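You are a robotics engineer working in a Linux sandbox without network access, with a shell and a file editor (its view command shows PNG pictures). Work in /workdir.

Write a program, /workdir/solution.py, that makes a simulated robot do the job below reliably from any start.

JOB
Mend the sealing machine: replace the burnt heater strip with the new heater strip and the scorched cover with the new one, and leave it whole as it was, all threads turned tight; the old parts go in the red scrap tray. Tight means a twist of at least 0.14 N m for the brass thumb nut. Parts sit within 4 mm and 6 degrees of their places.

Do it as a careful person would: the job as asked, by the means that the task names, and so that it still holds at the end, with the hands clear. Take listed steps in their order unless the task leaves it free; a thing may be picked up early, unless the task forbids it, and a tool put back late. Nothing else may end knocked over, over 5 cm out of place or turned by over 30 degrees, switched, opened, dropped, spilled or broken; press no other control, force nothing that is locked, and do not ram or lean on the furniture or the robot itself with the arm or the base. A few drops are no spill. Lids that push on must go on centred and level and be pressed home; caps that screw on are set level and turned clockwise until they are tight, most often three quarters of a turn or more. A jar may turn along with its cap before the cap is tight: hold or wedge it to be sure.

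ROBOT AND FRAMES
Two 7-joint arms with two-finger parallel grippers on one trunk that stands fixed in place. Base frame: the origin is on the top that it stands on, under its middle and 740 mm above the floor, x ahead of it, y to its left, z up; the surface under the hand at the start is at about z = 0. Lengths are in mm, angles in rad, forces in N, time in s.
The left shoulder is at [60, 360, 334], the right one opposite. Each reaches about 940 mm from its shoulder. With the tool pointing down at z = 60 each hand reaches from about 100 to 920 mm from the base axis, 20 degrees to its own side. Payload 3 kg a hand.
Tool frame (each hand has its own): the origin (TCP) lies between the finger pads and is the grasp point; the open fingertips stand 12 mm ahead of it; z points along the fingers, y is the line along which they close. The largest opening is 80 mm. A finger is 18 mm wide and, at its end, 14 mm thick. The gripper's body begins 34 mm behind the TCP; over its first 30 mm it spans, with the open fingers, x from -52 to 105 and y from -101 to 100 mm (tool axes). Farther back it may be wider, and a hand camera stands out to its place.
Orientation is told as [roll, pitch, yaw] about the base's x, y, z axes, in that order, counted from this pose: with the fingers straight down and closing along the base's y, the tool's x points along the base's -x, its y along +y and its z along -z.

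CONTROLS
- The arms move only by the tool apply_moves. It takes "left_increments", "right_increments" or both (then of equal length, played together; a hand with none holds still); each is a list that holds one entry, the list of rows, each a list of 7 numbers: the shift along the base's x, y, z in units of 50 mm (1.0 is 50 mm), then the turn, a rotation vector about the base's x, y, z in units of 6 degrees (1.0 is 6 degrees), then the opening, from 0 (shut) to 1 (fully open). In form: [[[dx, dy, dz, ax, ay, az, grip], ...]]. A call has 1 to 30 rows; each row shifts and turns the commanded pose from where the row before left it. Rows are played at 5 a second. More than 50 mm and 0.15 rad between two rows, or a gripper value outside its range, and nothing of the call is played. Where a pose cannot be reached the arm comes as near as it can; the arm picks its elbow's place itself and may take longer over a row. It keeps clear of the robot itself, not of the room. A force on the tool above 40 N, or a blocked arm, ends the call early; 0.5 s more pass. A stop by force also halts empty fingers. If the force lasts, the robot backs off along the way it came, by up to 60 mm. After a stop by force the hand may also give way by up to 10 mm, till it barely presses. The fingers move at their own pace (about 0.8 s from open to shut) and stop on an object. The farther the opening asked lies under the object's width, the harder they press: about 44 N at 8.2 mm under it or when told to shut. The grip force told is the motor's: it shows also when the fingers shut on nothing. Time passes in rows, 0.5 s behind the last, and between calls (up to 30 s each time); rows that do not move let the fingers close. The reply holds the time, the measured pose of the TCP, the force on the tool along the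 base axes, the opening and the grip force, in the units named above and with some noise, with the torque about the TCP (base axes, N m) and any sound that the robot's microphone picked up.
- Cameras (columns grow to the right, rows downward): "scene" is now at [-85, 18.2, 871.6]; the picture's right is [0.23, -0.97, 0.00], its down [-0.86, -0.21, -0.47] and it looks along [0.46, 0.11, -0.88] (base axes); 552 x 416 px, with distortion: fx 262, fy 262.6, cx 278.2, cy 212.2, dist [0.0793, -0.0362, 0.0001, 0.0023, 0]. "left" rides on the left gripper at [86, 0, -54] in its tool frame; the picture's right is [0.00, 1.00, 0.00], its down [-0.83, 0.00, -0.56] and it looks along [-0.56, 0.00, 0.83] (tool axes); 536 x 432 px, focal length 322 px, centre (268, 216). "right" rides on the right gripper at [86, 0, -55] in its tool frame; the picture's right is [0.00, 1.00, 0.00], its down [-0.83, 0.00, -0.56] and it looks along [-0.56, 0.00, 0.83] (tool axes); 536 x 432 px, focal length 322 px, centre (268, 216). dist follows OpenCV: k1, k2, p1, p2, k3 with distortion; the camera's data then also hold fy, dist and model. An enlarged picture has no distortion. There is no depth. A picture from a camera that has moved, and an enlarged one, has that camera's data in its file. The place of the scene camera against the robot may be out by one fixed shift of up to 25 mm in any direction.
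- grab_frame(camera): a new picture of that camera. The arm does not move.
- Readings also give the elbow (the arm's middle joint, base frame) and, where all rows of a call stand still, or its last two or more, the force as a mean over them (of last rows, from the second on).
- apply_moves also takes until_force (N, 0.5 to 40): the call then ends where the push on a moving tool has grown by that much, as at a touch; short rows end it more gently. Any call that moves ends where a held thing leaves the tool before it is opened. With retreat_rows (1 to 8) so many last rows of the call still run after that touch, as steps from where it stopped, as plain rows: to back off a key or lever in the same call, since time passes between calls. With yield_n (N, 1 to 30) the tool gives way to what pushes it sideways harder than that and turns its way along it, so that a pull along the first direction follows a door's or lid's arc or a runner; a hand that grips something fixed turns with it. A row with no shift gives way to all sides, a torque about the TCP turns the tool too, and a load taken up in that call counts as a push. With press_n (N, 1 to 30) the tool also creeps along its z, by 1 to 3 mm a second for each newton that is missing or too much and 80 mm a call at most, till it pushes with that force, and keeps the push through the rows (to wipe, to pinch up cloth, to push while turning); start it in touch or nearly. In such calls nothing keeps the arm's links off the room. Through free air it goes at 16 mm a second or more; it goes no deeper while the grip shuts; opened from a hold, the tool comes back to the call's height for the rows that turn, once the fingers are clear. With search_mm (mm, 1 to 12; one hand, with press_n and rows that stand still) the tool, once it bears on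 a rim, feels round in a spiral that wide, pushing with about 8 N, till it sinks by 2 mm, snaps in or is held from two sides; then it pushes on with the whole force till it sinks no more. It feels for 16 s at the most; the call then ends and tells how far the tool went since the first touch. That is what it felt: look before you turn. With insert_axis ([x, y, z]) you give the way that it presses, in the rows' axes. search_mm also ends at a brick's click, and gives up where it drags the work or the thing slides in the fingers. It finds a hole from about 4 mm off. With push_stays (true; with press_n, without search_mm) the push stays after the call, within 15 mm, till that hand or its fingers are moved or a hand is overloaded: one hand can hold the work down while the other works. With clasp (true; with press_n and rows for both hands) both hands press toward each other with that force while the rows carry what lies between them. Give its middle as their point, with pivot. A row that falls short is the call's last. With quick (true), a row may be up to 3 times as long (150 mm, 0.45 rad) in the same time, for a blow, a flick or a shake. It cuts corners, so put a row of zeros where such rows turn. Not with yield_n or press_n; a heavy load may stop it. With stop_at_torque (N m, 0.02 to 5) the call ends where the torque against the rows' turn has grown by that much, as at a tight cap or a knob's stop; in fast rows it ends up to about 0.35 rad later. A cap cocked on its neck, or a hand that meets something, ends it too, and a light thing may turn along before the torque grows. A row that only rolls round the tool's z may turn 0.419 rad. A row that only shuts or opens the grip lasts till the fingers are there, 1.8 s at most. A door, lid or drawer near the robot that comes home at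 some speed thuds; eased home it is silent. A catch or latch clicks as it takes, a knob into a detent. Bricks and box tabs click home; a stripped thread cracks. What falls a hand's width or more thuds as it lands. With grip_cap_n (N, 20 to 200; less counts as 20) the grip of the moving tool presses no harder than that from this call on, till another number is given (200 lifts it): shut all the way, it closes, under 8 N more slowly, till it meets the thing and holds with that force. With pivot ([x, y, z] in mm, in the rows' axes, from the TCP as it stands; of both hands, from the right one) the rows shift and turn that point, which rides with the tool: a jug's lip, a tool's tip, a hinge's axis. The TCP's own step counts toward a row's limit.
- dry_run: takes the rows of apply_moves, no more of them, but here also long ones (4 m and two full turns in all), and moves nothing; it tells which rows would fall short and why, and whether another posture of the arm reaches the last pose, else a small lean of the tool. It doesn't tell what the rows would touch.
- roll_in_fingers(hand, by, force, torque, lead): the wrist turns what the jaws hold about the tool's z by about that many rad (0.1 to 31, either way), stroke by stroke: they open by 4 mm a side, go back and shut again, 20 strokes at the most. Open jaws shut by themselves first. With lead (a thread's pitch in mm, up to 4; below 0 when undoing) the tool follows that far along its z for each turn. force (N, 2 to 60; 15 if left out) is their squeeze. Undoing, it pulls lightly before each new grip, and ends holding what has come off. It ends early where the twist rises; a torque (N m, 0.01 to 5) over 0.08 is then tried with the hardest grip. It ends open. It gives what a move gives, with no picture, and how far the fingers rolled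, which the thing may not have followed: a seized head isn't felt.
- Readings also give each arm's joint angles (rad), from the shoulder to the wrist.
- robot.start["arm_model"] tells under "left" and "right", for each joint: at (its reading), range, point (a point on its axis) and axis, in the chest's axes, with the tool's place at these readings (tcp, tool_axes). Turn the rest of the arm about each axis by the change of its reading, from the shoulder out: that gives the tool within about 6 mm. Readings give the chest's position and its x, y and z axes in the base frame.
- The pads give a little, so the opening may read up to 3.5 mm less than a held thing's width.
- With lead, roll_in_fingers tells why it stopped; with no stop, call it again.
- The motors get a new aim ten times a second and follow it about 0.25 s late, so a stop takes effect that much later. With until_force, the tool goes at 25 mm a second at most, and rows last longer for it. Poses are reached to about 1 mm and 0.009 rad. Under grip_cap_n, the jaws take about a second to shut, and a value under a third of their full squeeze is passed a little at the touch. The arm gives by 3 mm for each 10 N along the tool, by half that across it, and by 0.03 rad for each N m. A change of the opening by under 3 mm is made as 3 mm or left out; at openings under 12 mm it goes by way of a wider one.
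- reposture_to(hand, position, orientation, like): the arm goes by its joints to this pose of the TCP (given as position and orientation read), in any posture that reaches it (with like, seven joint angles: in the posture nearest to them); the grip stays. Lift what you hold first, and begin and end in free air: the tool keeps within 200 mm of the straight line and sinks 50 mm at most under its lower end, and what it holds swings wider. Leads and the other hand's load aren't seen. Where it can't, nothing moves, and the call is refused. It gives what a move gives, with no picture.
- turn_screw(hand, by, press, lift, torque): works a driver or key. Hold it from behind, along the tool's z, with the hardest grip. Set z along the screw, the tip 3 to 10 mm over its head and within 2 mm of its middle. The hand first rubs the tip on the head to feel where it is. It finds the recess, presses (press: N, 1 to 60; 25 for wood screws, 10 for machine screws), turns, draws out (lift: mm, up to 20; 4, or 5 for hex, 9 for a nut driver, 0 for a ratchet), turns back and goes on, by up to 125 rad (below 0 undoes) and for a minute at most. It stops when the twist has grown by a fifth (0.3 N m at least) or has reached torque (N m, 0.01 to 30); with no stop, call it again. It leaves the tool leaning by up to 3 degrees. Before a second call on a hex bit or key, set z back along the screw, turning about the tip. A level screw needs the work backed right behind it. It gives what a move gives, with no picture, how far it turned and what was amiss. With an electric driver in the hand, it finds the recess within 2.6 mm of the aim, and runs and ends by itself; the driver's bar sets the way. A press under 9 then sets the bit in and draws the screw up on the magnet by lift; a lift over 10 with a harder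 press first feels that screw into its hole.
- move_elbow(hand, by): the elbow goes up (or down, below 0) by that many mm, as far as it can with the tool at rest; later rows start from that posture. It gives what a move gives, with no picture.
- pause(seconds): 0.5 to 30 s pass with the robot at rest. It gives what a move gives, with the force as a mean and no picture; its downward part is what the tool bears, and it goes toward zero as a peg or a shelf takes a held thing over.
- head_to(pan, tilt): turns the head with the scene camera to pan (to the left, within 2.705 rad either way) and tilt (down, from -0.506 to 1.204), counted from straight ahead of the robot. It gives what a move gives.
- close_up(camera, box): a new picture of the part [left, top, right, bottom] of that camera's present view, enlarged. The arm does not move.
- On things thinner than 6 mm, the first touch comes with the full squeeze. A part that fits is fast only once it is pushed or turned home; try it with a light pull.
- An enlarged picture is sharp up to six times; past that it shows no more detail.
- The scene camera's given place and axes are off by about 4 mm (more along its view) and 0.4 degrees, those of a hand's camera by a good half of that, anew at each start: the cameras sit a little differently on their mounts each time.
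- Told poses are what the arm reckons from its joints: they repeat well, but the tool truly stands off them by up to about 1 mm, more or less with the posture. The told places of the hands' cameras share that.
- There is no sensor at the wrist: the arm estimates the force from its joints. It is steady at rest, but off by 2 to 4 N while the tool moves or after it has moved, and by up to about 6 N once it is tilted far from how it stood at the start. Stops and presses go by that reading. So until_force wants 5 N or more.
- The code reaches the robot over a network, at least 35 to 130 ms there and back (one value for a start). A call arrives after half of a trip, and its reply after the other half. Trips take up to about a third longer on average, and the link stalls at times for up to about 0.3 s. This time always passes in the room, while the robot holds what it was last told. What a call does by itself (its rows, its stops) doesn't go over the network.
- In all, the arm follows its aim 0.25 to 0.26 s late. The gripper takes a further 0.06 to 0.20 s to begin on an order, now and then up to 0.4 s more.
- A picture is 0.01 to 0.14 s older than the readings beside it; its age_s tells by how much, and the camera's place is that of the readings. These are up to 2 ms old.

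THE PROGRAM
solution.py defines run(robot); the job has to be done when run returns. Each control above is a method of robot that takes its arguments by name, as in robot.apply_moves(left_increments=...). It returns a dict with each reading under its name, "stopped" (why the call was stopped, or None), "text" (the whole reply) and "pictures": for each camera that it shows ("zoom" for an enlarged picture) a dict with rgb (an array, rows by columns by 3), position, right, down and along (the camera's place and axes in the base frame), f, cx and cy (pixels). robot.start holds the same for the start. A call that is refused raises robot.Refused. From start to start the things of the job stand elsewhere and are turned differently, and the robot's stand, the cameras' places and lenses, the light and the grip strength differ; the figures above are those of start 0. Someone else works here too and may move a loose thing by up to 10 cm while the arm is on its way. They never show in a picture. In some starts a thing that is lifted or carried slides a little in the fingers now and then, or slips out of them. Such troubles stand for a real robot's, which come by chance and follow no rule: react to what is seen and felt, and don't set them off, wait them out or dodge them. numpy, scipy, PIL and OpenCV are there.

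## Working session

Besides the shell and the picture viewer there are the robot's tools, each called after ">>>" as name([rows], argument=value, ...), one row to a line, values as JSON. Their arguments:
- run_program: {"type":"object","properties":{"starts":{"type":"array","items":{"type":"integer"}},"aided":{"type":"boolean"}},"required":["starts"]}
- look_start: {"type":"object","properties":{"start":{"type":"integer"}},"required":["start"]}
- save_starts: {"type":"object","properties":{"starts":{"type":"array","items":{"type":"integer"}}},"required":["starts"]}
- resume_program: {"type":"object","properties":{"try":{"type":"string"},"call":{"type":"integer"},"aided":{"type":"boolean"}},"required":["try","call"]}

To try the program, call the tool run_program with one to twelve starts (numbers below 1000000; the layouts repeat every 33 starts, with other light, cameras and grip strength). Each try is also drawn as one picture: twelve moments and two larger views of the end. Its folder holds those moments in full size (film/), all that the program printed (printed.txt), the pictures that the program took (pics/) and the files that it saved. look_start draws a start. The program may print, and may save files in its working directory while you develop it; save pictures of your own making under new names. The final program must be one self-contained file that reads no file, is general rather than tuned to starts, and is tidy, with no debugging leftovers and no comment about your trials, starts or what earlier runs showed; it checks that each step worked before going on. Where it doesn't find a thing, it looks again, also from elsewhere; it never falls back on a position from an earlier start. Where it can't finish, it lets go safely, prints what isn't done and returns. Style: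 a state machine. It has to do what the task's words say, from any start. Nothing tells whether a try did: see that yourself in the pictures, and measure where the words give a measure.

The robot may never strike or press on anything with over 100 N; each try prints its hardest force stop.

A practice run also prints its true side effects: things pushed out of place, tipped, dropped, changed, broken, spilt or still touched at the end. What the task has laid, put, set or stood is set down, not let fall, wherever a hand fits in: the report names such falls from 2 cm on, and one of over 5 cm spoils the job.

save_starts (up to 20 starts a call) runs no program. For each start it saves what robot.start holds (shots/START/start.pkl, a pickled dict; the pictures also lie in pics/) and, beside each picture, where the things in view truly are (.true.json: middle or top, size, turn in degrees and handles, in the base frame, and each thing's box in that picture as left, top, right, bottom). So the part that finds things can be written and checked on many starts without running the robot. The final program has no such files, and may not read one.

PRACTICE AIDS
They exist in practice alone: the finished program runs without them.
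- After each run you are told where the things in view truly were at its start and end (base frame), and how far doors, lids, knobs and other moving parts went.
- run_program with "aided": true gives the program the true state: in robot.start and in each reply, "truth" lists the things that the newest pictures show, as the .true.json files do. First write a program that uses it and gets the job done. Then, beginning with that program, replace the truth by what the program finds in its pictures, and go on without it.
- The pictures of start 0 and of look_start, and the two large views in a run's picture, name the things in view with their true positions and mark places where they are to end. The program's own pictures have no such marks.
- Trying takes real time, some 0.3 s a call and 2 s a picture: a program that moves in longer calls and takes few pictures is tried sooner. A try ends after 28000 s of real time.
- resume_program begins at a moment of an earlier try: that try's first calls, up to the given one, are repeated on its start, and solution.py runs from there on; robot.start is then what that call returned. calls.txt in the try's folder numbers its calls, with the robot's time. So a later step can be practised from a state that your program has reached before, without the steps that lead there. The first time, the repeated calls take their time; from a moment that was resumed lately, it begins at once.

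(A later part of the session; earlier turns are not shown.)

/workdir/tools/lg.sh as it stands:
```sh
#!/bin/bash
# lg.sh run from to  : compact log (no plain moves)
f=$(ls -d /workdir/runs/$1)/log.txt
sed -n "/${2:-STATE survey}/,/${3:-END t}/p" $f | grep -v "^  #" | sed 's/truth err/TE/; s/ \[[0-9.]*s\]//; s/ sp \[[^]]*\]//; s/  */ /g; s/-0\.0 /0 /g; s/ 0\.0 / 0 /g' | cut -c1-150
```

```bash
cd /workdir; tools/lg.sh '024*' 'STATE old_strip_out' 'PRINT' | grep -v "< twist\|< route" | head -90
```

```text
== STATE old_strip_out call 150 t 0
 fit sealer pic [1] d (0.7 -0.6 -0.3 | 0 0 -0.23) s0.67 n175 TE [ 0.6 0.3 -0.3] 0.13 tilt 0
 < spot right sealer -> 1.55
 fit sealer pic [2] d (-0.1 0.7 -0.5 | 0 0.0 0.36) s0.88 n193 TE [-0.1 0.2 -0.5] 0.49 tilt 0
 < spot right sealer -> 1.66
 fit sealer pic [3] d (-0.3 0 -0.3 | 0 0 0.08) s0.57 n190 TE [-0.1 -0.1 -0.3] 0.58 tilt 0
 fit sealer pic [3] d (-3.1 0.5 -0.3 | 0 0 0.08) s0.14 n83 TE [ 4.8 -78.3 -0.3] 0.57 tilt 0
 fit sealer pic [3] d (-3.4 -0.8 -0.2 | 0 0 0.12) s0.33 n92 TE [ 3.5 -57.8 -0.2] 0.61 tilt 0
 fit sealer pic [3] d (0.0 0.2 -0.3 | 0 0 0.11) s0.00 n128 TE [ 2.3 -38.8 -0.3] 0.60 tilt 0
 fit sealer pic [3] d (2.5 -0.9 -0.3 | 0 0 0.12) s0.00 n106 TE [ 5.9 -96.1 -0.3] 0.61 tilt 0
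 fit sealer pic [3] d (4.0 -0.6 -0.3 | 0 0 0.09) s0.33 n170 TE [ 0.3 -6.2 -0.3] 0.59 tilt 0
 fit sealer pic [3] d (2.3 -0.1 -0.3 | 0 0 0.10) s0.57 n188 TE [-0.1 -0.1 -0.3] 0.59 tilt 0
 < spot right sealer -> 0.48
 < close_in right burnt strip -> True
 < close_on right burnt strip -> True
 fit burnt strip pic [4] d (-0.5 -0.1 -0.1 | 0 -0.3 -0.13) s0.97 n162 TE [-0.7 -0.5 0.7] -0.08 tilt 0
 fit scrap tray pic [4] d (-0.7 -0.1 -0.8 | 0 0 0.15) s0.99 n95 TE [-1. 1.4 -0.8] -0.21 tilt None
 < spot right scrap tray -> 1.16
 fit burnt strip pic [5] d (0.0 0 -0.5 | 0 0.3 -0.00) s0.97 n158 TE [-0.9 -0.3 0.5] 0.03 tilt 0
 < lower_onto right -> 0.3
 fit burnt strip pic [6] d (0.6 0.3 -0.2 | 0 0 0.39) s0.98 n250 TE [-0.4 -0.3 -0.2] 0.18 tilt 0
 < spot right burnt strip -> 1.62
== STATE find_spares call 175 t 355.9
 fit - pic [-1] d (3.1 0.7 0.2 | 0.1 0 -0.17) s1.00 n55 
 fit new strip pic [7] d (2.4 -5.7 0 | 0 0 -2.36) s0.17 n161 TE [ 47.4 -33.7 -0. ] 0.64 tilt 0
 fit new strip pic [7] d (3.4 0.1 0 | 0 0 -0.07) s0.50 n161 TE [3.6 1.4 0. ] 0.24 tilt 0
 fit new strip pic [7] d (3.9 0.6 0.1 | 0 0 -0.08) s0.67 n162 TE [23.8 0.4 0.1] 0.23 tilt 0
 fit new strip pic [7] d (-4.1 -0.5 0 | 0 0.0 -0.07) s0.67 n128 TE [-10.9 6.7 0. ] 0.24 tilt 0
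 fit new strip pic [7] d (2.6 -4.3 0 | 0 0 -0.07) s0.67 n161 TE [8.2 1.2 0. ] 0.24 tilt 0
 fit new strip pic [7] d (4.6 -0.1 0 | 0 0 -0.08) s0.95 n161 TE [-2.2 -3.2 0. ] 0.22 tilt 0
 fit new strip pic [7] d (1.7 -1.1 0 | 0 0 -0.04) s0.33 n128 TE [ 1.8 15.7 0. ] 0.27 tilt 0
 < spot left new strip -> 59.93
 fit new cover pic [8] d (3.5 -1.3 0 | 0 0.0 -1.03) s0.62 n108 TE [ 45.5 -31.3 0. ] 1.97 tilt 0
 fit new cover pic [8] d (-0.4 1.1 -0.1 | 0 0.0 -0.97) s0.98 n126 TE [-1.6 1.7 -0.1] 0.19 tilt 0
 fit new cover pic [8] d (3.9 -0.1 0.1 | 0 0 -0.94) s0.12 n107 TE [ 47.7 -77.1 0.1] 0.22 tilt 0
 fit new cover pic [8] d (0.2 0.4 0.1 | 0 0 -0.93) s0.12 n108 TE [ 35. -76.4 0.1] 0.23 tilt 0
 fit new cover pic [8] d (-2.6 -0.7 0 | 0 0 -0.93) s0.50 n108 TE [ 55.6 -77.4 0. ] 0.22 tilt 0
 fit new cover pic [8] d (0.2 0 0 | 0 0 -0.91) s0.12 n108 TE [ 6.2 -75. 0. ] 0.25 tilt 0
 fit new cover pic [8] d (-3.7 -0.3 0 | 0 0 -0.97) s0.13 n115 TE [-64.3 -71.6 0. ] 0.18 tilt 0
 < spot left new cover -> 58.11
== STATE new_strip_on call 183 t 364.4
 fit new strip pic [9] d (1.0 3.9 0.2 | 0 0.0 0.03) s1.00 n251 TE [-1. 0.7 0.2] 0.25 tilt 0
 < spot left new strip -> 4.05
 fit new strip pic [10] d (0.3 0 0.1 | 0 0 -0.00) s1.00 n214 TE [-0.7 0.7 0.1] 0.25 tilt 0
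 < spot left new strip -> 0.34
 fit new strip pic [11] d (0.5 -0.3 -0.1 | 0 0 -0.09) s0.99 n168 TE [-0.2 0.3 -0.1] 0.15 tilt 0
 < spot left new strip -> 0.81
 < close_in left new strip -> True
 < close_on left new strip -> True
 fit new strip pic [12] d (0.6 -0.1 -0.1 | 0 0.5 -0.05) s0.97 n150 TE [-0.2 -0.4 0.4] 0.40 tilt 0
 fit sealer pic [12] d (0.3 -0.5 0.6 | 0 0 -0.24) s0.82 n239 TE [0.4 0.2 0.6] 0.33 tilt 0
 < spot left sealer -> 1.19
 < lower_onto left -> 0.46
 fit new strip pic [13] d (0.8 0.6 0.7 | 0 0.0 0.21) s0.67 n245 TE [ 0.1 -1.9 0.7] -0.46 tilt 0
 fit new strip pic [13] d (0 0.2 0.8 | 0 0 0.22) s1.00 n244 TE [-1.8 28.3 0.8] -0.45 tilt 0
 fit new strip pic [13] d (0.0 0 0.8 | 0 0.0 0.22) s1.00 n241 TE [-0.6 8.7 0.8] -0.45 tilt 0
 fit new strip pic [13] d (0.0 0.1 0.2 | 0 0 0.20) s0.80 n241 TE [ 3.8 14.3 0.2] -0.47 tilt 0
 fit new strip pic [13] d (0.0 -4.3 0.7 | 0 0 0.22) s0.99 n244 TE [-2. 32.2 0.7] -0.45 tilt 0
 fit new strip pic [13] d (1.0 -0.2 0.2 | 0 0 0.19) s0.33 n247 TE [ 4.9 -3.6 0.2] -0.48 tilt 0
 fit new strip pic [13] d (0 4.6 0.7 | 0 0 0.22) s1.00 n244 TE [-1.6 24.4 0.7] -0.45 tilt 0
 < spot left new strip -> 1.51
== STATE left_nut_on call 212 t 417.2
 fit left nut pic [14] d (-0.5 -0.7 0.1 | 0 0 -0.00) s0.82 n48 TE [-0.8 -0.4 0.1] 67.33 tilt 0
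 < spot right left nut -> 0.89
 fit left nut pic [15] d (0 -0.1 0.2 | 0 0 -0.00) s0.86 n60 TE [-0.8 -0.5 0.2] 67.33 tilt 0
 < spot right left nut -> 0.08
 fit left nut pic [16] d (-0.2 0.2 0.5 | 0 0 -0.00) s0.75 n76 TE [-1.1 -0.2 0.5] 67.33 tilt 0
 < spot right left nut -> 0.33
 < close_in right left nut -> True
 < close_on right left nut -> True
 < over_stud left nut -> [ 64.92 244.92]
 fit left nut pic [17] d (0.7 0 0 | 0 0.0 0.00) s0.78 n46 TE [-0.3 0.5 0.1] 68.30 tilt 0
 fit left nut pic [19] d (-0.1 0 0.1 | 0 0 -0.00) s0.75 n46 TE [-0.8 -0.6 0.1] 68.30 tilt 0
 fit sealer pic [17, 19] d (-0.5 0 -0.1 | 0 0 0.14) s0.83 n459 TE [ 0.4 -0.3 -0.1] 0.47 tilt 0
 fit - pic [18, 20] d (0.2 0.1 -0.1 | 0 0.0 0.00) s0.74 n107 
 < locate_stud left nut -> (252.6 269.3 67.0 | 0 0.0 93.47)
 < lower_onto right -> -0.12
== STATE right_nut_on call 353 t 629.8
 fit right nut pic [21] d (0 1.0 0.1 | 0 0 -0.00) s0.79 n48 TE [-0.2 -0.2 0.1] -22.53 tilt 0
 < spot right right nut -> 1.02
 fit right nut pic [22] d (-0.1 -0.1 0.3 | 0 0 -0.00) s0.81 n62 TE [-0.3 -0.2 0.3] -22.53 tilt 0
 < spot right right nut -> 0.1
 fit right nut pic [23] d (0.1 0 0.2 | 0 0 -0.00) s0.77 n76 TE [-0.2 -0.2 0.2] -22.53 tilt 0
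 < spot right right nut -> 0.09
 < close_in right right nut -> True
 < close_on right right nut -> True
 < over_stud right nut -> [-16.53 163.47]
 fit right nut pic [24] d (0.3 -0.1 0 | 0 0 -0.00) s0.84 n46 TE [ 0.1 0.5 -0.2] -23.14 tilt 0
 fit right nut pic [26] d (-0.1 0 0.0 | 0 0.0 0.00) s0.81 n46 TE [-0.3 0.3 0.3] -23.33 tilt 0
 fit sealer pic [24, 26] d (0.6 -0.1 -0.8 | 0 0 -0.12) s0.75 n448 TE [-0.6 0.3 -0.8] 0.35 tilt 0
```

```bash
cd /workdir; sed -n '/STATE left_nut_on/,/PRINT/p' runs/024_start0/log.txt | sed -n '/locate_stud/,$p' | grep "^  #\|twist\|STATE" | grep -v pause | sed 's/ q \[[^]]*\]//; s/  */ /g; s/R apply //; s/stopped in row/STOP/' | cut -c1-135 | awk 'NR<=6 || (NR>=27 && NR<=46)'; echo ...;  sed -n '/STATE right_nut_on/,/PRINT/p' runs/024_start0/log.txt | sed -n '/locate_stud/,$p' | grep "^  #\|twist\|STATE" | grep -v pause | sed 's/ q \[[^]]*\]//; s/  */ /g; s/R apply //; s/stopped in row/STOP/' | cut -c1-135 | head -48
```

```text
 #238 450.6 n9 [252.3, 267.9, 97.7] [154.8 0.1 0.2] F [-0.6, 0.7, -0.7] Tz 0.16 w 19.4 
 #239 452.0 n4 [252.1, 269.0, 98.6] [154.8 0.1 0.2] F [-0.4, 1.0, -1.3] Tz 0.18 w 19.4 
 #240 453.3 n4 [252.7, 269.2, 99.0] [154.8 0.1 0.2] F [-0.6, 2.1, -2.0] Tz 0.13 w 19.4 
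 #241 457.8 n29 [252.5, 269.3, 85.9] [154.7 0. 0.1] F [-1.1, 0.3, 0.1] Tz 0.16 w 19.4 {'until_force': 6.0} STOP 20 (right hand): the fo
 #242 459.0 n2 [252.5, 269.3, 85.8] [154.7 0. 0.1] F [-0.7, 0.6, 0.0] Tz 0.19 w 29.5 
 #243 460.4 n4 [252.2, 269.5, 86.4] [-115.1 0.1 -0.1] F [-1.2, 2.3, -0.2] Tz 0.15 w 29.5 
 #264 525.0 n10 [253.1, 269.3, 82.0] [64.8 0.3 0.4] F [-1.0, 0.5, -1.1] Tz 0.18 w 19.8 {'stop_at_torque': 0.25} 
 #265 527.7 n10 [252.9, 269.0, 82.0] [-115.3 0. 0. ] F [-1.4, 1.5, 0.9] Tz 0.12 w 28.8 
 #266 531.5 n10 [253.2, 269.5, 81.5] [64.6 0.3 0.2] F [-1.3, 1.1, 0.4] Tz 0.19 w 19.8 {'stop_at_torque': 0.25} 
 #267 534.2 n10 [252.7, 269.4, 81.5] [-115.3 0. 0.3] F [-1.4, -0.7, 0.3] Tz 0.24 w 28.8 
 #268 536.5 n10 [252.3, 269.4, 81.1] [163. 0. 0.1] F [0.3, 2.0, -1.2] Tz 0.22 w 20.5 {'stop_at_torque': 0.25} STOP 6 (right hand): the 
 #269 537.6 n2 [252.3, 269.4, 81.0] [163. 0. 0.1] F [-0.4, 1.1, -1.3] Tz 0.18 w 29.2 
 #270 540.8 n13 [252.0, 269.4, 81.3] [-115.2 0.1 0.1] F [-1.9, -0.5, -1.3] Tz 0.17 w 29.2 
 < twist -> 0.17 [0.0s]
 #275 546.3 n2 [252.6, 269.1, 81.3] [-115.2 0.1 0.2] F [-0.4, -0.2, -0.9] Tz 0.24 w 20.9 
 #276 547.3 n2 [252.5, 269.0, 81.3] [-119. -0.3 -0.1] F [1.1, -3.7, -0.4] Tz 0.25 w 20.9 
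 #277 548.3 n2 [252.7, 269.3, 81.2] [-123. -0.1 0.2] F [3.0, -1.7, -0.5] Tz 0.25 w 20.9 
 #278 549.2 n2 [252.5, 269.0, 81.2] [-127.2 -0.1 0.1] F [1.8, -1.2, -0.9] Tz 0.23 w 20.9 
 #279 550.2 n2 [252.8, 269.4, 81.2] [-131.1 -0.1 0.1] F [1.1, 1.2, -1.1] Tz 0.26 w 20.9 
 #280 551.1 n2 [252.3, 269.0, 81.2] [-135.3 -0.1 0.1] F [1.2, -0.5, -1.2] Tz 0.19 w 20.5 
 #281 552.1 n2 [252.6, 269.2, 81.2] [-139.6 -0.1 0. ] F [1.9, 1.3, -2.8] Tz 0.04 w 20.2 
 #282 553.1 n2 [252.4, 269.1, 81.1] [-143.5 -0.1 0. ] F [0.7, -1.4, -0.4] Tz 0.03 w 19.8 
 #283 554.0 n2 [252.4, 269.1, 81.1] [-146.8 -0.2 0. ] F [-0.3, 1.0, 0.2] Tz 0.29 w 19.4 
 #284 555.0 n2 [252.4, 269.1, 81.1] [-150.7 -0.2 0. ] F [-0.5, 2.1, 0.5] Tz 0.38 w 19.8 
 < twist -> 0.33 [0.0s]
 #289 560.1 n2 [252.4, 269.2, 81.1] [-154.7 -0.2 0. ] F [-0.8, -0.7, 0.2] Tz 0.41 w 19.8 
...
 #379 665.0 n9 [268.6, 13.9, 98.6] [73.8 0.2 0.1] F [-1.2, 1.0, -2.5] Tz 0.23 w 19.4 
 #380 666.4 n4 [268.5, 14.2, 98.8] [73.3 0.4 0.6] F [0.4, 1.1, -1.7] Tz 0.17 w 19.4 
 #381 667.7 n4 [268.1, 14.2, 99.8] [73.3 -0.3 0.4] F [0.5, 0.5, -1.2] Tz 0.24 w 19.4 
 #382 672.4 n29 [267.7, 13.9, 86.6] [73.3 -0.3 0.4] F [0.5, 1.0, -0.9] Tz 0.28 w 19.4 {'until_force': 6.0} STOP 20 (right hand): the fo
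 #383 673.6 n2 [267.7, 13.9, 86.6] [73.3 -0.3 0.4] F [0.8, 1.3, -1.0] Tz 0.27 w 29.5 
 #384 674.9 n4 [268.3, 14.2, 87.0] [163.9 -0.2 -0.5] F [0.0, 0.3, -2.8] Tz 0.21 w 29.5 
 #385 677.7 n10 [267.2, 13.8, 86.2] [-16.7 0.6 0.1] F [-5.1, -0.4, -0.2] Tz 0.22 w 19.8 {'stop_at_torque': 0.25} 
 #386 680.5 n10 [267.7, 13.8, 85.9] [163.6 -0.3 -0.5] F [-2.2, 0.5, -0.3] Tz 0.26 w 28.8 
 #387 684.0 n10 [267.7, 13.7, 85.7] [-16.6 0.5 0.2] F [-0.4, 1.0, -1.6] Tz 0.15 w 19.8 {'stop_at_torque': 0.25} 
 #388 687.7 n10 [268.1, 13.9, 85.5] [163.2 0. -0.2] F [-0.5, -0.4, -2.5] Tz 0.23 w 28.8 
 #389 690.4 n10 [267.2, 13.8, 85.3] [-16.8 0.6 0.3] F [-4.8, 1.1, 1.3] Tz 0.18 w 19.8 {'stop_at_torque': 0.25} 
 #390 693.2 n10 [267.7, 13.9, 85.3] [163.7 -0.3 -0.4] F [-0.8, -0.3, -1.5] Tz 0.17 w 28.8 
 #391 696.0 n10 [267.4, 13.8, 84.9] [-16.8 0.6 0.2] F [-4.6, 0.3, -0.2] Tz 0.23 w 19.8 {'stop_at_torque': 0.25} 
 #392 698.9 n10 [268.5, 14.4, 85.4] [163.6 -0.2 -0.3] F [-2.2, 0.3, 0.0] Tz 0.26 w 28.8 
 #393 701.7 n10 [267.1, 13.9, 84.8] [-16.8 0.7 0.2] F [-5.4, 1.3, -0.2] Tz 0.03 w 19.8 {'stop_at_torque': 0.25} 
 #394 704.4 n10 [268.0, 14.2, 85.1] [163.4 -0.1 -0.4] F [0.2, -0.8, -0.4] Tz 0.13 w 28.8 
 #395 707.2 n10 [267.3, 13.8, 84.4] [-17. 0.5 0.3] F [-2.8, 0.9, -1.6] Tz 0.23 w 19.8 {'stop_at_torque': 0.25} 
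 #396 710.0 n10 [267.8, 14.2, 84.9] [163.3 0. -0.2] F [0.5, -1.1, 0.2] Tz 0.17 w 28.8 
 #397 712.9 n10 [267.5, 13.7, 84.5] [-16.8 0.8 0.1] F [-5.2, -0.6, -1.2] Tz 0.06 w 19.8 {'stop_at_torque': 0.25} 
 #398 716.1 n10 [267.6, 14.3, 83.9] [163.5 -0.3 -0.2] F [-1.3, 0.3, 0.2] Tz 0.13 w 28.8 
 #399 719.3 n10 [267.5, 13.5, 83.9] [-16.9 0.6 0.4] F [-7.0, -0.2, 0.8] Tz 0.17 w 19.8 {'stop_at_torque': 0.25} 
 #400 722.4 n10 [267.9, 14.0, 84.3] [163.6 -0.2 -0.4] F [0.7, 0.5, 0.1] Tz 0.18 w 28.8 
 #401 725.6 n10 [267.0, 13.7, 83.5] [-16.8 0.4 0.3] F [-4.2, -1.4, -0.6] Tz 0.3 w 19.8 {'stop_at_torque': 0.25} 
 #402 728.4 n10 [267.7, 14.5, 83.8] [163.6 -0.1 -0.4] F [-0.6, -1.5, -1.6] Tz 0.24 w 28.8 
 #403 731.3 n10 [267.5, 13.3, 82.8] [-16.7 0.4 0.2] F [-4.7, -0.1, 1.1] Tz 0.12 w 19.8 {'stop_at_torque': 0.25} 
 #404 734.7 n10 [268.0, 14.1, 83.3] [163.6 -0.1 -0.4] F [-1.0, 0.9, -1.1] Tz 0.08 w 28.8 
 #405 739.5 n10 [267.1, 13.6, 82.3] [-16.6 0.6 0.1] F [-2.5, 1.1, -1.2] Tz 0.33 w 19.8 {'stop_at_torque': 0.25} STOP 10 (right hand): t
 #406 740.7 n2 [267.1, 13.6, 82.3] [-16.6 0.7 0.1] F [-1.7, 0.8, -1.5] Tz 0.33 w 28.8 
 #407 746.7 n27 [267.1, 13.5, 82.3] [163.5 -0.6 -0.3] F [-1.2, -0.8, -1.5] Tz 0.19 w 28.8 
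 < twist -> 0.18 [0.0s]
 #412 752.0 n2 [267.1, 13.6, 82.4] [163.4 -0.6 -0.4] F [-1.1, -0.6, -1.1] Tz 0.2 w 19.4 
 #413 753.0 n2 [267.1, 13.6, 82.4] [159.4 -0.6 -0.4] F [-0.4, -0.9, -2.3] Tz 0.15 w 19.4 
 #414 754.0 n2 [267.1, 13.6, 82.4] [155.5 -0.6 -0.4] F [-0.2, -0.6, -1.3] Tz 0.14 w 19.4 
 #415 754.9 n2 [267.1, 13.6, 82.4] [151.5 -0.6 -0.3] F [-0.8, 0.0, -0.6] Tz 0.03 w 19.4 
 #416 755.9 n2 [267.1, 13.7, 82.3] [147.4 -0.4 -0.2] F [-2.0, 0.6, -2.3] Tz 0.22 w 19.4 
 #417 756.8 n2 [267.2, 13.7, 82.3] [143.3 -0.4 -0.2] F [-1.0, 0.3, -0.6] Tz 0.1 w 19.4 
 #418 757.8 n2 [267.2, 13.7, 82.3] [139.2 -0.4 -0.2] F [-1.4, 0.7, 0.7] Tz 0.14 w 19.4 
 #419 758.8 n2 [267.2, 13.7, 82.3] [135.4 -0.4 -0.2] F [-2.0, 1.5, -1.0] Tz 0.14 w 19.4 
 #420 759.7 n2 [267.2, 13.7, 82.3] [131.3 -0.3 -0.2] F [-1.3, 0.7, -1.9] Tz 0.15 w 19.4 
 #421 760.7 n2 [267.2, 13.7, 82.3] [127.5 -0.4 -0.2] F [-1.4, 0.4, -1.8] Tz 0.24 w 19.4 
 #422 761.6 n2 [267.2, 13.8, 82.3] [123.3 -0.3 -0.2] F [-2.0, 1.6, 0.0] Tz 0.14 w 19.4 
 #423 762.6 n2 [267.3, 13.8, 82.3] [119.3 -0.5 0. ] F [-1.3, 0.3, -0.8] Tz 0.22 w 19.4 
 #424 763.6 n2 [267.3, 13.8, 82.3] [115.4 -0.5 0. ] F [-1.8, -1.6, -0.3] Tz 0.13 w 19.4 
 #425 764.7 n2 [267.3, 13.8, 82.2] [115.4 -0.5 0. ] F [-1.9, -1.7, -0.4] Tz 0.14 w 29.5 
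 #426 766.9 n8 [267.6, 13.5, 82.4] [163.2 -0.3 -0.1] F [-0.3, -2.4, 0.7] Tz 0.13 w 29.5 
 < twist -> 0.13 [0.0s]
 #431 772.2 n2 [267.5, 13.5, 82.5] [163.1 -0.3 -0.1] F [-0.1, -2.7, 0.8] Tz 0.13 w 19.4 
 #432 773.2 n2 [267.5, 13.5, 82.4] [159.5 -0.3 -0.1] F [0.0, -1.8, 0.7] Tz 0.12 w 19.4 
```

```bash
cd /workdir; ls; ls src tools runs; wc -l src/*
```

```text
pics
runs
shots
solution.py
src
start0
tools
runs:
002_start1
004_start0
005_start0
006_start0
007_start0
008_start0
009_start0
010_start0
011_start0
011_start1
011_start24
012_start0
013_start0
013_start24
013_start3
014_start30
015_start0
015_start14
015_start24
015_start3
016_start14
017_start0
018_start0
019_start0
020_start0
021_start0
022_start0
023_start0
024_start0

src:
a_geometry.py
b_things.py
c_vision.py
d_hand.py
e_room.py
f_skills.py
g_job.py

tools:
build.py
bundle.py
cal.pkl
cal2.pkl
col.py
devhook.py
dv.py
e1.py
e10.py
e11.py
e12.py
e13.py
e14.py
e15.py
e16.py
e2.py
e3.py
e4.py
e5.py
e6.py
e7.py
e8.py
e9.py
fing.py
fing2.py
geo1.py
geo2.py
geo3.py
geo4.py
layouts.py
lg.sh
lib.py
meas.py
mk.sh
model0.py
mont.py
off.py
ortho.py
refit.py
sh.py
short.py
show.py
sub.py
t1.py
t_reach.py
t_search.py
t_show.py
tab.py
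  120 src/a_geometry.py
  114 src/b_things.py
  227 src/c_vision.py
  163 src/d_hand.py
  104 src/e_room.py
  188 src/f_skills.py
  316 src/g_job.py
 1232 total
```

```bash
cd /workdir/src; cat a_geometry.py b_things.py
```

```text
"""Mend the bar sealer: exchange its heater strip and its cover, and put the old ones in the scrap tray.

Lengths are in mm. A pose is a 4 x 4 matrix. Every part has its origin in the middle of its underside and its x along
its length. The sealer's origin is on the table under the middle of the jaw, and its hinge lies toward its -y.
"""
import heapq
import itertools
import re
from collections import Counter, namedtuple

import cv2
import numpy as np
from scipy.fft import fft2, ifft2, next_fast_len
from scipy.ndimage import gaussian_filter1d, maximum_filter
from scipy.spatial import ConvexHull
from scipy.spatial.transform import Rotation

# ------------------------------------------------------------------------------------------------------------ poses

FINGERS_DOWN = np.diag([-1.0, 1.0, -1.0])
inv = np.linalg.inv


def rigid(turn=np.eye(3), place=(0, 0, 0)):
    pose = np.eye(4)
    pose[:3, :3], pose[:3, 3] = turn, place
    return pose


def flat(x=0.0, y=0.0, z=0.0, yaw=0.0):
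    """A level pose, turned by yaw degrees."""
    return rigid(Rotation.from_euler("z", yaw, degrees=True).as_matrix(), (x, y, z))


def nudge(step):
    """The pose for a shift (three lengths) and a turn (a rotation vector in degrees)."""
    return rigid(Rotation.from_rotvec(step[3:], degrees=True).as_matrix(), step[:3])


def tool_at(x=0.0, y=0.0, z=0.0, yaw=0.0, lean=0.0):
    """A tool pose with the fingers down; a lean tips them toward the camera's side, so it looks more steeply down."""
    return rigid(Rotation.from_euler("ZY", [yaw, lean], degrees=True).as_matrix() @ FINGERS_DOWN, (x, y, z))


def moved(pose, points):
    return np.asarray(points, float) @ pose[:3, :3].T + pose[:3, 3]


def raised(pose, by):
    return flat(z=by) @ pose


def heading(pose):
    return np.degrees(np.arctan2(pose[1, 0], pose[0, 0]))


def wrap(angle, period=360):
    return (angle + period / 2) % period - period / 2


def turn_between(start, end):
    return Rotation.from_matrix(end[:3, :3] @ start[:3, :3].T).as_rotvec()


def distance(one, other):
    """How far apart two poses are, seen from above."""
    return np.linalg.norm(one[:2, 3] - other[:2, 3])


def unit(vectors):
    return vectors / np.maximum(np.linalg.norm(vectors, axis=-1, keepdims=True), 1e-9)


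# ----------------------------------------------------------------------------------------------------------- shapes

Edge = namedtuple("Edge", "start end face other_face radius")


class Solid:
    """A convex piece of a thing. It hides what lies behind it, and its edges are looked for in the pictures."""

    def __init__(self, corners, edges=(), opaque=True):
        self.corners, self.edges = np.array(corners, float), list(edges)
        self.planes = np.unique(ConvexHull(self.corners).equations.round(6), axis=0) if opaque else None

    def shifted(self, by):
        edges = [edge._replace(start=edge.start + by, end=edge.end + by) for edge in self.edges]
        return Solid(self.corners + by, edges, self.planes is not None)


def prism(outline, low, high, radius=0.0, edges="all"):
    """An upright prism on an anticlockwise outline. With no height it is a mark on a surface."""
    outline, up = np.array(outline, float), np.array([0.0, 0.0, 1.0])
    foot, top = (np.c_[outline, np.full(len(outline), z)] for z in (low, high))
    sides = unit(np.cross(np.roll(top, -1, 0) - top, up))
    found = []
    for i in range(len(outline) if edges else 0):
        j = (i + 1) % len(outline)
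        found.append(Edge(top[i], top[j], up, sides[i], radius))
        if edges == "all" and high > low:
            found += [Edge(foot[i], foot[j], -up, sides[i], radius), Edge(foot[j], top[j], sides[i], sides[j], radius)]
    return Solid(np.r_[foot, top], found, high > low)


def box(x, y, z, **style):
    (x0, x1), (y0, y1) = sorted(x), sorted(y)
    return prism([(x0, y0), (x1, y0), (x1, y1), (x0, y1)], *z, **style)


def drum(x, y, across, z, **style):
    angles = np.linspace(0, 2 * np.pi, 16, endpoint=False)
    return prism(np.c_[np.cos(angles), np.sin(angles)] * across / 1.987 + (x, y), *z, **style)


def block(x, y, z):
    return Solid(list(itertools.product(x, y, z)))


def both(half):
    return -half, half
# ----------------------------------------------------------------------------------------------------------- things

SIDES = (-1, 1)
STUD_AT, STUD_TOP, DECK, TRAY_FLOOR, RESTS = 128.0, 81.5, 52.0, 6.0, 18.0
THREAD_PITCH, THREAD_LENGTH = 0.8, 5.0

# Where the fingers take a part: along it toward the camera, above its underside, the tool's lean, the opening
# before, and the opening that is read once they hold it.
Hold = namedtuple("Hold", "along height lean opening width")
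# solids give the edges; face is the half length, half width and height of a patch with the thing's own colour, and
# tint is that colour against the table's, as log(red / green) and log(blue / green).
Shape = namedtuple("Shape", "solids face tint grain hold")


class Part:
    def __init__(self, name, shape, seat=None):
        self.name, self.seat = name, seat
        self.solids, self.face, self.tint, self.grain, self.hold = shape
        corners = np.concatenate([solid.corners for solid in self.solids])
        self.bulk = block(*zip(corners.min(0), corners.max(0)))
        self.length = np.ptp(corners[:, 0])


def rounded_outline(half_length, half_width, corner):
    return [(sx * (half_length - corner) + corner * np.cos(a), sy * (half_width - corner) + corner * np.sin(a))
            for k, (sx, sy) in enumerate([(1, 1), (-1, 1), (-1, -1), (1, -1)])
            for a in np.linspace(k, k + 1, 4) * np.pi / 2]


def strip_shape(tint):
    solids = [box(both(136), both(7), (0, 5)), box(both(123), both(2.5), (5, 5))]
    solids += [drum(s * STUD_AT, 0, 6.6, (5, 5)) for s in SIDES]
    return Shape(solids, (120, 7, 5), tint, 1.4, Hold(35, 8.5, 30, 28, 13.0))


def cover_shape(tint):
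    solids = [box(both(86), both(10.5), (2, 18)), box(both(86), both(21), (0, 2))]
    return Shape(solids, (86, 10.5, 18), tint, 1.8, Hold(12, 18.5, 30, 38, 20.3))


def frame_shape():
    solids = [box(both(102), (s * 12.4, s * 23), (0, 8), radius=0.6) for s in SIDES]
    solids += [box((s * 90, s * 102), both(23), (18, 24), radius=0.6, edges="top") for s in SIDES]
    solids += [box((s * 90, s * 102), (t * 12.4, t * 23), (8, 18), edges=None) for s in SIDES for t in SIDES]
    return Shape(solids, None, None, 1.5, Hold(15, 13.5, 0, 64, 45.4))


def nut_shape():
    return Shape([drum(0, 0, 21.7, (0, 14)), drum(0, 0, 5.2, (14, 14))], (8, 8, 14), (0.25, -0.84), 1.2,
                 Hold(0, 15, 0, 31, 20.2))


def sealer_shape(parts=()):
    solids = [box(both(150), (-85, 35), (1.8, DECK), radius=4.1), box(both(88), both(6.1), (DECK, 62))]
    for s in SIDES:
        solids += [box((s * 88, s * 141), both(10.5), (DECK, 62), radius=1), drum(s * STUD_AT, 0, 5, (62, 80)),
                   box((s * 56.3, s * 64), (-63.4, -82.5), (DECK, 88), radius=2)]
        solids += [box((s * 103.5, s * 108), (t * 13.6, t * 23), (DECK, 62), radius=1.3) for t in SIDES]
    solids += [solid.shifted(part.seat[:3, 3]) for part in parts for solid in part.solids]
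    return Shape(solids, None, (-0.22, 0.25), 2.6, None)


SCORCHED = (0.24, -0.19)
SEALER = Part("sealer", sealer_shape())
TRAY = Part("scrap tray", Shape([prism(rounded_outline(154.5, 74.5, 16), 0, 22, edges="top")], (150, 70, 22),
                                (0.94, -0.12), 2.6, None))
FRAME = Part("clip frame", frame_shape(), flat(z=54))
OLD_COVER = Part("scorched cover", cover_shape(SCORCHED), flat(z=DECK))
NEW_COVER = Part("new cover", cover_shape((0.24, -0.37)), flat(z=DECK))
OLD_STRIP = Part("burnt strip", strip_shape(None), flat(z=62))
NEW_STRIP = Part("new strip", strip_shape(None), flat(z=62))
RIGHT_NUT = Part("right nut", nut_shape(), flat(-STUD_AT, 0, 67))
LEFT_NUT = Part("left nut", nut_shape(), flat(STUD_AT, 0, 67))
NUTS, STRIPS = (RIGHT_NUT, LEFT_NUT), (OLD_STRIP, NEW_STRIP)
AS_FOUND = (FRAME, OLD_COVER, OLD_STRIP, *NUTS)
WHOLE_SEALER = Part("whole sealer", sealer_shape(AS_FOUND))
NUT_RESTS = {RIGHT_NUT: flat(-130, -56, DECK, -90), LEFT_NUT: flat(-84, -40, DECK, -90)}
STUD = [drum(0, 0, 5, (0, 13))]
TRAY_WALLS = [block(both(154.5), (s * 70, s * 74.5), (0, 22)) for s in SIDES]
TRAY_WALLS += [block((s * 150, s * 154.5), both(74.5), (0, 22)) for s in SIDES]

# The sealer's raised arm, and the room that the leaflet on its stand may take up behind it.
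SEALER_ARM = [Solid([(s * x, -73 - run + side, 82 + run + side) for x in (43.5, 55) for run in (0, 62)
                     for side in both(5.5)]) for s in SIDES]
SEALER_ARM += [block(both(56), (-77, -69), (78, 86)), block(both(82), (-152, -111), (124, 162))]
LEAFLET_ROOM = Solid([(x, y, z) for x in (-255, 285) for y, z in ((-150, 0), (-235, 280), (-450, 280), (-450, 0))])
# The head's pole, the arms' feet and the room's side, in the base frame.
FIXTURES = [drum(0, 0, 100, (0, 900), edges=None), block((-500, 1200), (690, 900), (0, 1200))]
FIXTURES += [drum(60, s * 360, 170, (0, 440), edges=None) for s in SIDES]

# The corners of the table, the height of what lies on it, and that of all that may stand on it.
TABLE = np.array([(-130, -420), (640, 690)])
LOW_THINGS, ALL_THINGS = (block(both(1500), both(1500), (-100, top)) for top in (24, 280))

# The hand, in the tool's frame.
PAD_LINES = [((8.69, 9.48, 9.48), (9.09, 9.40, -4.93)), ((7.98, 8.06, -6.09), (-5.95, 8.05, -6.07)),
             ((-7.43, 0.99, -6.27), (-7.36, 7.28, -6.47)), ((8.00, 2.48, 9.98), (8.25, 12.92, 10.15)),
             ((9.02, 14.26, 8.38), (9.00, 14.33, -4.57)), ((9.39, 1.00, -6.00), (9.72, 7.99, -6.24))]
HAND_BODY = [block(both(21), both(101), (-100, -36)), block((-52, -21), both(18), (-84, -47)),
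             block((21, 111), both(20), (-90, -52)), drum(0, 0, 120, (-270, -100), edges=None)]


def pad_lines(opening):
    """The lines on the finger pads by which a hand's camera finds its own place."""
    ends = [(np.array(line) + (0, opening / 2, 0)) * (1, s, 1) for line in PAD_LINES for s in SIDES]
    return [Solid([], [Edge(a, b, np.array([1.0, 0, 0]), np.zeros(3), 0.0) for a, b in ends], opaque=False)]


def fingers(opening):
    half = opening / 2
    tips = [block(both(9), (s * half, s * (half + 14.3)), (-6.3, 12)) for s in SIDES]
    links = [Solid([(x, s * (half + y), z) for x in both(9.5)
                    for y, z in ((8, -6), (16, -5), (32, -22), (32, -36), (14, -36))]) for s in SIDES]
    return tips + links
```

```bash
cd /workdir/src; cat c_vision.py
```

```text
# ----------------------------------------------------------------------------------------------------------- vision

Fit = namedtuple("Fit", "pose support seen spread")
Marks = namedtuple("Marks", "points tangents")
LYING = (2.0, 2.0, 0, 0, 0, 1.5)


class View:
    """A picture with the pose of its camera, the solids that stand in its way, and the table's colour in it."""

    def __init__(self, picture, camera, screens=(), white=None):
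        self.rgb = np.asarray(picture["rgb"], np.float32)
        self.f, self.middle = float(picture["f"]), np.array([picture["cx"], picture["cy"]], float) - 0.5
        self.camera, self.screens = camera, list(screens)
        self.size = np.array(self.rgb.shape[1::-1])
        self.tone = cv2.GaussianBlur(np.sqrt(self.rgb / np.percentile(self.rgb, 90) + 0.02), (0, 0), 0.6)
        logs = np.log(cv2.GaussianBlur(self.rgb, (0, 0), 1.0) + 4)
        hues = logs[..., ::2] - logs[..., 1:2]
        self.white = np.median(hues[:300], axis=(0, 1)) if white is None else white
        self.hues = (hues - self.white).astype(np.float32)

    def likeness(self, tint):
        """From 0 to 1, how near each pixel's colour is to the tint."""
        return np.exp(-((self.hues - tint) ** 2).sum(2) / (2 * (0.05 + 0.15 * np.linalg.norm(tint)) ** 2), dtype="f")

    def pixels(self, points):
        local = moved(inv(self.camera), points)
        return self.middle + self.f * local[..., :2] / np.maximum(local[..., 2:], 1e-3)

    def inside(self, pixels, margin):
        return ((pixels > margin) & (pixels < self.size - 1 - margin)).all(-1)

    def open_to(self, points, things, margin):
        """Which points are hidden by none of the things, each a pair of solids and a pose, grown by the margin."""
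        free = np.ones(len(points), bool)
        for solids, pose in things:
            eye, local = moved(inv(pose), self.camera[:3, 3]), moved(inv(pose), points)
            for planes in (solid.planes for solid in solids if solid.planes is not None):
                gap = planes[:, :3] @ eye + planes[:, 3] - margin
                rate = (eye - local) @ planes[:, :3].T
                reach = gap / np.where(np.abs(rate) < 1e-9, 1e-9, rate)
                enter, leave = np.where(rate > 0, reach, 0).max(1), np.where(rate > 0, 1, np.minimum(reach, 1)).min(1)
                free &= enter >= leave
        return free


def sample(image, pixels):
    pixels = np.asarray(pixels, np.float32)
    return cv2.remap(image, pixels[..., 0], pixels[..., 1], cv2.INTER_LINEAR, borderMode=cv2.BORDER_REPLICATE)


def visible_marks(view, solids, pose, others=(), spacing=7.0):
    """Points on the edges that the view should show, in the thing's own frame; spacing is in pixels."""
    eye = moved(inv(pose), view.camera[:3, 3])
    rows = [np.zeros((0, 9))]
    for start, end, face, other_face, radius in (edge for solid in solids for edge in solid.edges):
        facing = int(face @ (eye - start) > 0) + int(other_face @ (eye - start) > 0)
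        if facing == 0 or (facing == 2 and (radius > 0.9 or face @ other_face > 0.7)):
            continue
        middle, length, tangent = (start + end) / 2, np.linalg.norm(end - start), unit(end - start)
        extent = length * view.f / np.linalg.norm(eye - middle)
        count = int(np.clip(round(extent / spacing), extent > 1.2, 80))
        sharp = middle + np.outer((np.arange(count) + 0.5) / max(count, 1) - 0.5, tangent) * max(length - 2 * radius, 0)
        outward = face + other_face
        grazing = unit(np.cross(middle - eye, tangent) if facing == 1 else outward)
        rounded = sharp + radius * (grazing * np.sign(grazing @ outward) - outward)
        rows.append(np.c_[sharp, rounded, np.tile(tangent, (count, 1))])
    sharp, points, tangents = np.split(np.concatenate(rows), 3, 1)
    world = moved(pose, sharp + 0.8 * unit(eye - sharp))
    keep = view.inside(view.pixels(world), 3) & (np.abs((unit(points - eye) * tangents).sum(1)) < 0.95)
    keep &= view.open_to(world, [(solids, pose), *others], -0.15) & view.open_to(world, view.screens, 1.2)
    return Marks(points[keep], tangents[keep])


def edge_profiles(view, pose, marks, reach):
    """For each mark: the edge strength across it, pixel by pixel, and how far each of six motions shifts it."""
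    here = view.pixels(moved(pose, marks.points))
    along = unit(view.pixels(moved(pose, marks.points + 0.1 * marks.tangents)) - here)
    across = along[:, ::-1] * (1, -1)
    shifts = np.stack([((view.pixels(moved(pose @ nudge(0.01 * step), marks.points)) - here) * across).sum(1) / 0.01
                       for step in np.eye(6)], 1)
    line = here[:, None] + np.arange(-reach - 1, reach + 2)[:, None] * across[:, None]
    tone = sum(sample(view.tone, line + side * along[:, None]) for side in (-2, -1, 0, 1, 2)) / 5
    return np.linalg.norm(tone[:, 2:] - tone[:, :-2], axis=2), shifts


def nearest_edges(strength, reach):
    """The offset and the strength of the best edge near the middle of each profile."""
    before, at, after = strength[:, :-2], strength[:, 1:-1], strength[:, 2:]
    offsets = np.arange(1 - reach, reach) + 0.5 * (after - before) / np.maximum(2 * at - before - after, 1e-6)
    peak = np.where((at >= before) & (at > after), at, 0)
    best = np.argmax(np.sqrt(peak) * np.exp(-0.5 * (np.clip(offsets, -9, 9) / 1.6) ** 2), 1)[:, None]
    return np.take_along_axis(offsets, best, 1)[:, 0], np.take_along_axis(peak, best, 1)[:, 0]


def sweep(views, marks, pose, spans):
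    """The motion, within the spans, that lays the marks on the most edge."""
    reach = 45
    strength, shifts = map(np.concatenate, zip(*(edge_profiles(v, pose, m, reach) for v, m in zip(views, marks))))
    steps = np.ceil(spans * np.percentile(np.abs(shifts), 90, axis=0) / 1.5)
    while np.prod(2 * steps + 1) * len(shifts) > 6e6:
        steps[np.argmax(steps)] -= 1
    grid = np.array(list(itertools.product(*(np.linspace(-s, s, 2 * int(n) + 1) * (n > 0)
                                             for s, n in zip(spans, steps)))))
    blur = np.median(np.linalg.norm(shifts * spans / np.maximum(steps, 1), axis=1)) / 3
    edge = strength / (strength + 0.06)
    edge = gaussian_filter1d(edge - gaussian_filter1d(edge, 4, axis=1), max(blur, 0.3), axis=1)
    columns = np.clip(np.rint(grid @ shifts.T).astype(int) + reach, 0, 2 * reach)
    weight = 1 / np.sqrt(((np.abs(unit(shifts[:, :3]) @ unit(shifts[:, :3]).T)) > 0.9).sum(1).clip(8))
    score = edge[np.arange(len(shifts)), columns] @ weight / weight.sum()
    return grid[np.argmax(score - 0.002 * ((grid / np.maximum(spans, 1e-9)) ** 2).sum(1))]


def fit(views, solids, pose, spans=LYING, others=(), loose=None):
    """Lay a thing's edges on those in the views.

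    spans tells how far it may be off in each of the six motions of its own frame; loose may free further motions for
    the last, fine steps. The result holds the share of the marks that found an edge, their number, and how well each
    motion is known.
    """
    spans = np.array(spans, float)
    doubt = np.maximum(spans, 1e-4) if loose is None else np.maximum(spans, loose).clip(1e-4)
    total, first = np.zeros(6), pose
    for round_ in range(5):
        if round_ < 2:
            marks = [visible_marks(view, solids, pose, others) for view in views]
            views, marks = [v for v, m in zip(views, marks) if len(m.points)], [m for m in marks if len(m.points)]
            if sum(len(m.points) for m in marks) < 6:
                return Fit(first, 0.0, 0, np.full(6, np.inf))
        if round_ == 0:
            step = sweep(views, marks, pose, spans)
        else:
            strength, shifts = map(np.concatenate, zip(*(edge_profiles(v, pose, m, 4) for v, m in zip(views, marks))))
            offset, peak = nearest_edges(strength, 4)
            step, leeway = np.zeros(6), np.maximum(1.2, 0.35 * np.linalg.norm(shifts[:, :3], axis=1))
            for scale in np.outer((1.0, 0.7, 0.5), leeway):
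                weight = peak ** 2 / (peak ** 2 + 0.04 ** 2) / (1 + ((offset - shifts @ step) / scale) ** 2) ** 2
                normal = shifts.T @ (shifts * weight[:, None]) + np.diag(1 / doubt ** 2)
                step = np.linalg.solve(normal, shifts.T @ (weight * offset) - total / doubt ** 2)
        pose, total = pose @ nudge(step), total + step
    found = (np.abs(offset - shifts @ step) < leeway) & (peak > 0.02)
    crosswise = np.abs(np.concatenate([m.tangents for m in marks])[:, 1]) > 0.7
    support = min(found[group].mean() for group in (crosswise, ~crosswise) if group.sum() >= 3)
    return Fit(pose, support, len(found), np.sqrt(np.diag(inv(normal))))


def face_of(part):
    """Corners of the patch that has the part's colour."""
    if part.face is None:
        return part.solids[0].corners[4:]
    x, y, z = part.face
    return np.array([(-x, -y, z), (x, -y, z), (x, y, z), (-x, y, z)], float)


def colour_share(view, part, pose, others=()):
    """The share of the part's visible face that has its colour."""
    if part.tint is None:
        return 1.0
    a, b, _, d = face_of(part)
    steps = np.linspace(0.1, 0.9, 9)
    points = moved(pose, [a + i * (b - a) + j * (d - a) + (0, 0, 0.5) for i in steps for j in steps])
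    pixels = view.pixels(points)
    pixels = pixels[view.inside(pixels, 1) & view.open_to(points, [*view.screens, *others, (part.solids, pose)], 0)]
    return (sample(view.likeness(part.tint), pixels[None]) > 0.2).mean() if len(pixels) > 3 else 1.0


def stencil(count, grain, outlines):
    """Lines (pairs of ends) and filled polygons drawn on a square that wraps round its corner."""
    canvas = np.zeros((count, count), np.uint8)
    for outline in outlines:
        points = np.rint((outline / grain + count // 2) * 16).astype(np.int32)
        if len(points) == 2:
            cv2.line(canvas, *map(tuple, points.tolist()), 255, 1, cv2.LINE_AA, 4)
        else:
            cv2.fillConvexPoly(canvas, points, 255, cv2.LINE_AA, 4)
    return np.fft.ifftshift(canvas).astype(np.float32) / 255


def candidates(view, part, guess, reach, swing, most=6):
    """The likeliest level poses of a part within reach (mm) and swing (degrees) of the guess, and at its height."""
    grain = part.grain
    count = next_fast_len(int((2 * reach + 1.15 * part.length + 30) / grain))
    axis = (np.arange(count) - count // 2) * grain
    plan = np.stack(np.meshgrid(axis, axis), -1)
    blur = max(0.4 * grain * view.f / np.linalg.norm(view.camera[:3, 3] - guess[:3, 3]), 0.3)

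    def from_above(image, height):
        points = np.dstack([plan + guess[:2, 3], np.full((count, count), guess[2, 3] + height)])
        pixels = view.pixels(points)
        free = view.open_to(points[::4, ::4].reshape(-1, 3), view.screens, 2).reshape(points[::4, ::4].shape[:2])
        shown = view.inside(pixels, 2) & free.repeat(4, 0).repeat(4, 1)[:count, :count]
        return sample(cv2.GaussianBlur(image, (0, 0), blur), pixels), shown

    layers = {}
    for edge in (edge for solid in part.solids for edge in solid.edges if edge.face[2] > 0.9):
        if part.length < 30 or np.linalg.norm(edge.end - edge.start) > 15:
            direction = np.angle(complex(*(edge.end - edge.start)[:2])) % np.pi
            layers.setdefault(edge.start[2], {}).setdefault(round(direction, 2), []).append([edge.start, edge.end])
    fields = {}
    for height in layers:
        tone, shown = from_above(view.tone, height)
        slope = cv2.Sobel(tone, -1, 1, 0) / 8 + 1j * cv2.Sobel(tone, -1, 0, 1) / 8
        fields[height] = fft2(-(slope ** 2).sum(2) / ((np.abs(slope) ** 2).sum(2) + 0.025 ** 2) * shown)
    if part.tint is not None:
        like, shown = from_above(view.likeness(part.tint), face_of(part)[0, 2])
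        colour = fft2(np.where(shown, like, 0.2))

    turns = 1 if swing == 0 else int(swing * np.radians(part.length) / grain / 1.5) | 1
    yaws = heading(guess) + np.linspace(-swing, swing, turns)
    scores = []
    for yaw in yaws:
        def drawn(outlines):
            return stencil(count, grain, [moved(flat(yaw=yaw), outline)[:, :2] for outline in outlines])
        patterns = {height: sum(drawn(lines) * np.exp(2j * (direction + np.radians(yaw)), dtype=np.complex64)
                                for direction, lines in groups.items()) for height, groups in layers.items()}
        spectrum = sum(fields[height] * fft2(pattern).conj() for height, pattern in patterns.items())
        spectrum /= sum(np.abs(pattern).sum() for pattern in patterns.values())
        if part.tint is not None:
            face = face_of(part)
            inner = drawn([face])
            ring = drawn([face + 26 * np.sign(face)]) - drawn([face + 14 * np.sign(face)])
            spectrum += colour * fft2(inner / inner.sum() - 0.6 * ring / ring.sum()).conj()
        scores.append(ifft2(spectrum).real)
    best, yaw_index = np.max(scores, 0), np.argmax(scores, 0)
    peaks = np.argwhere((best == maximum_filter(best, 5)) & (np.linalg.norm(plan, axis=2) < reach))
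    peaks = sorted(map(tuple, peaks), key=lambda peak: -best[peak])[:most]
    return [flat(*(plan[peak] + guess[:2, 3]), guess[2, 3], yaws[yaw_index[peak]]) for peak in peaks]
```

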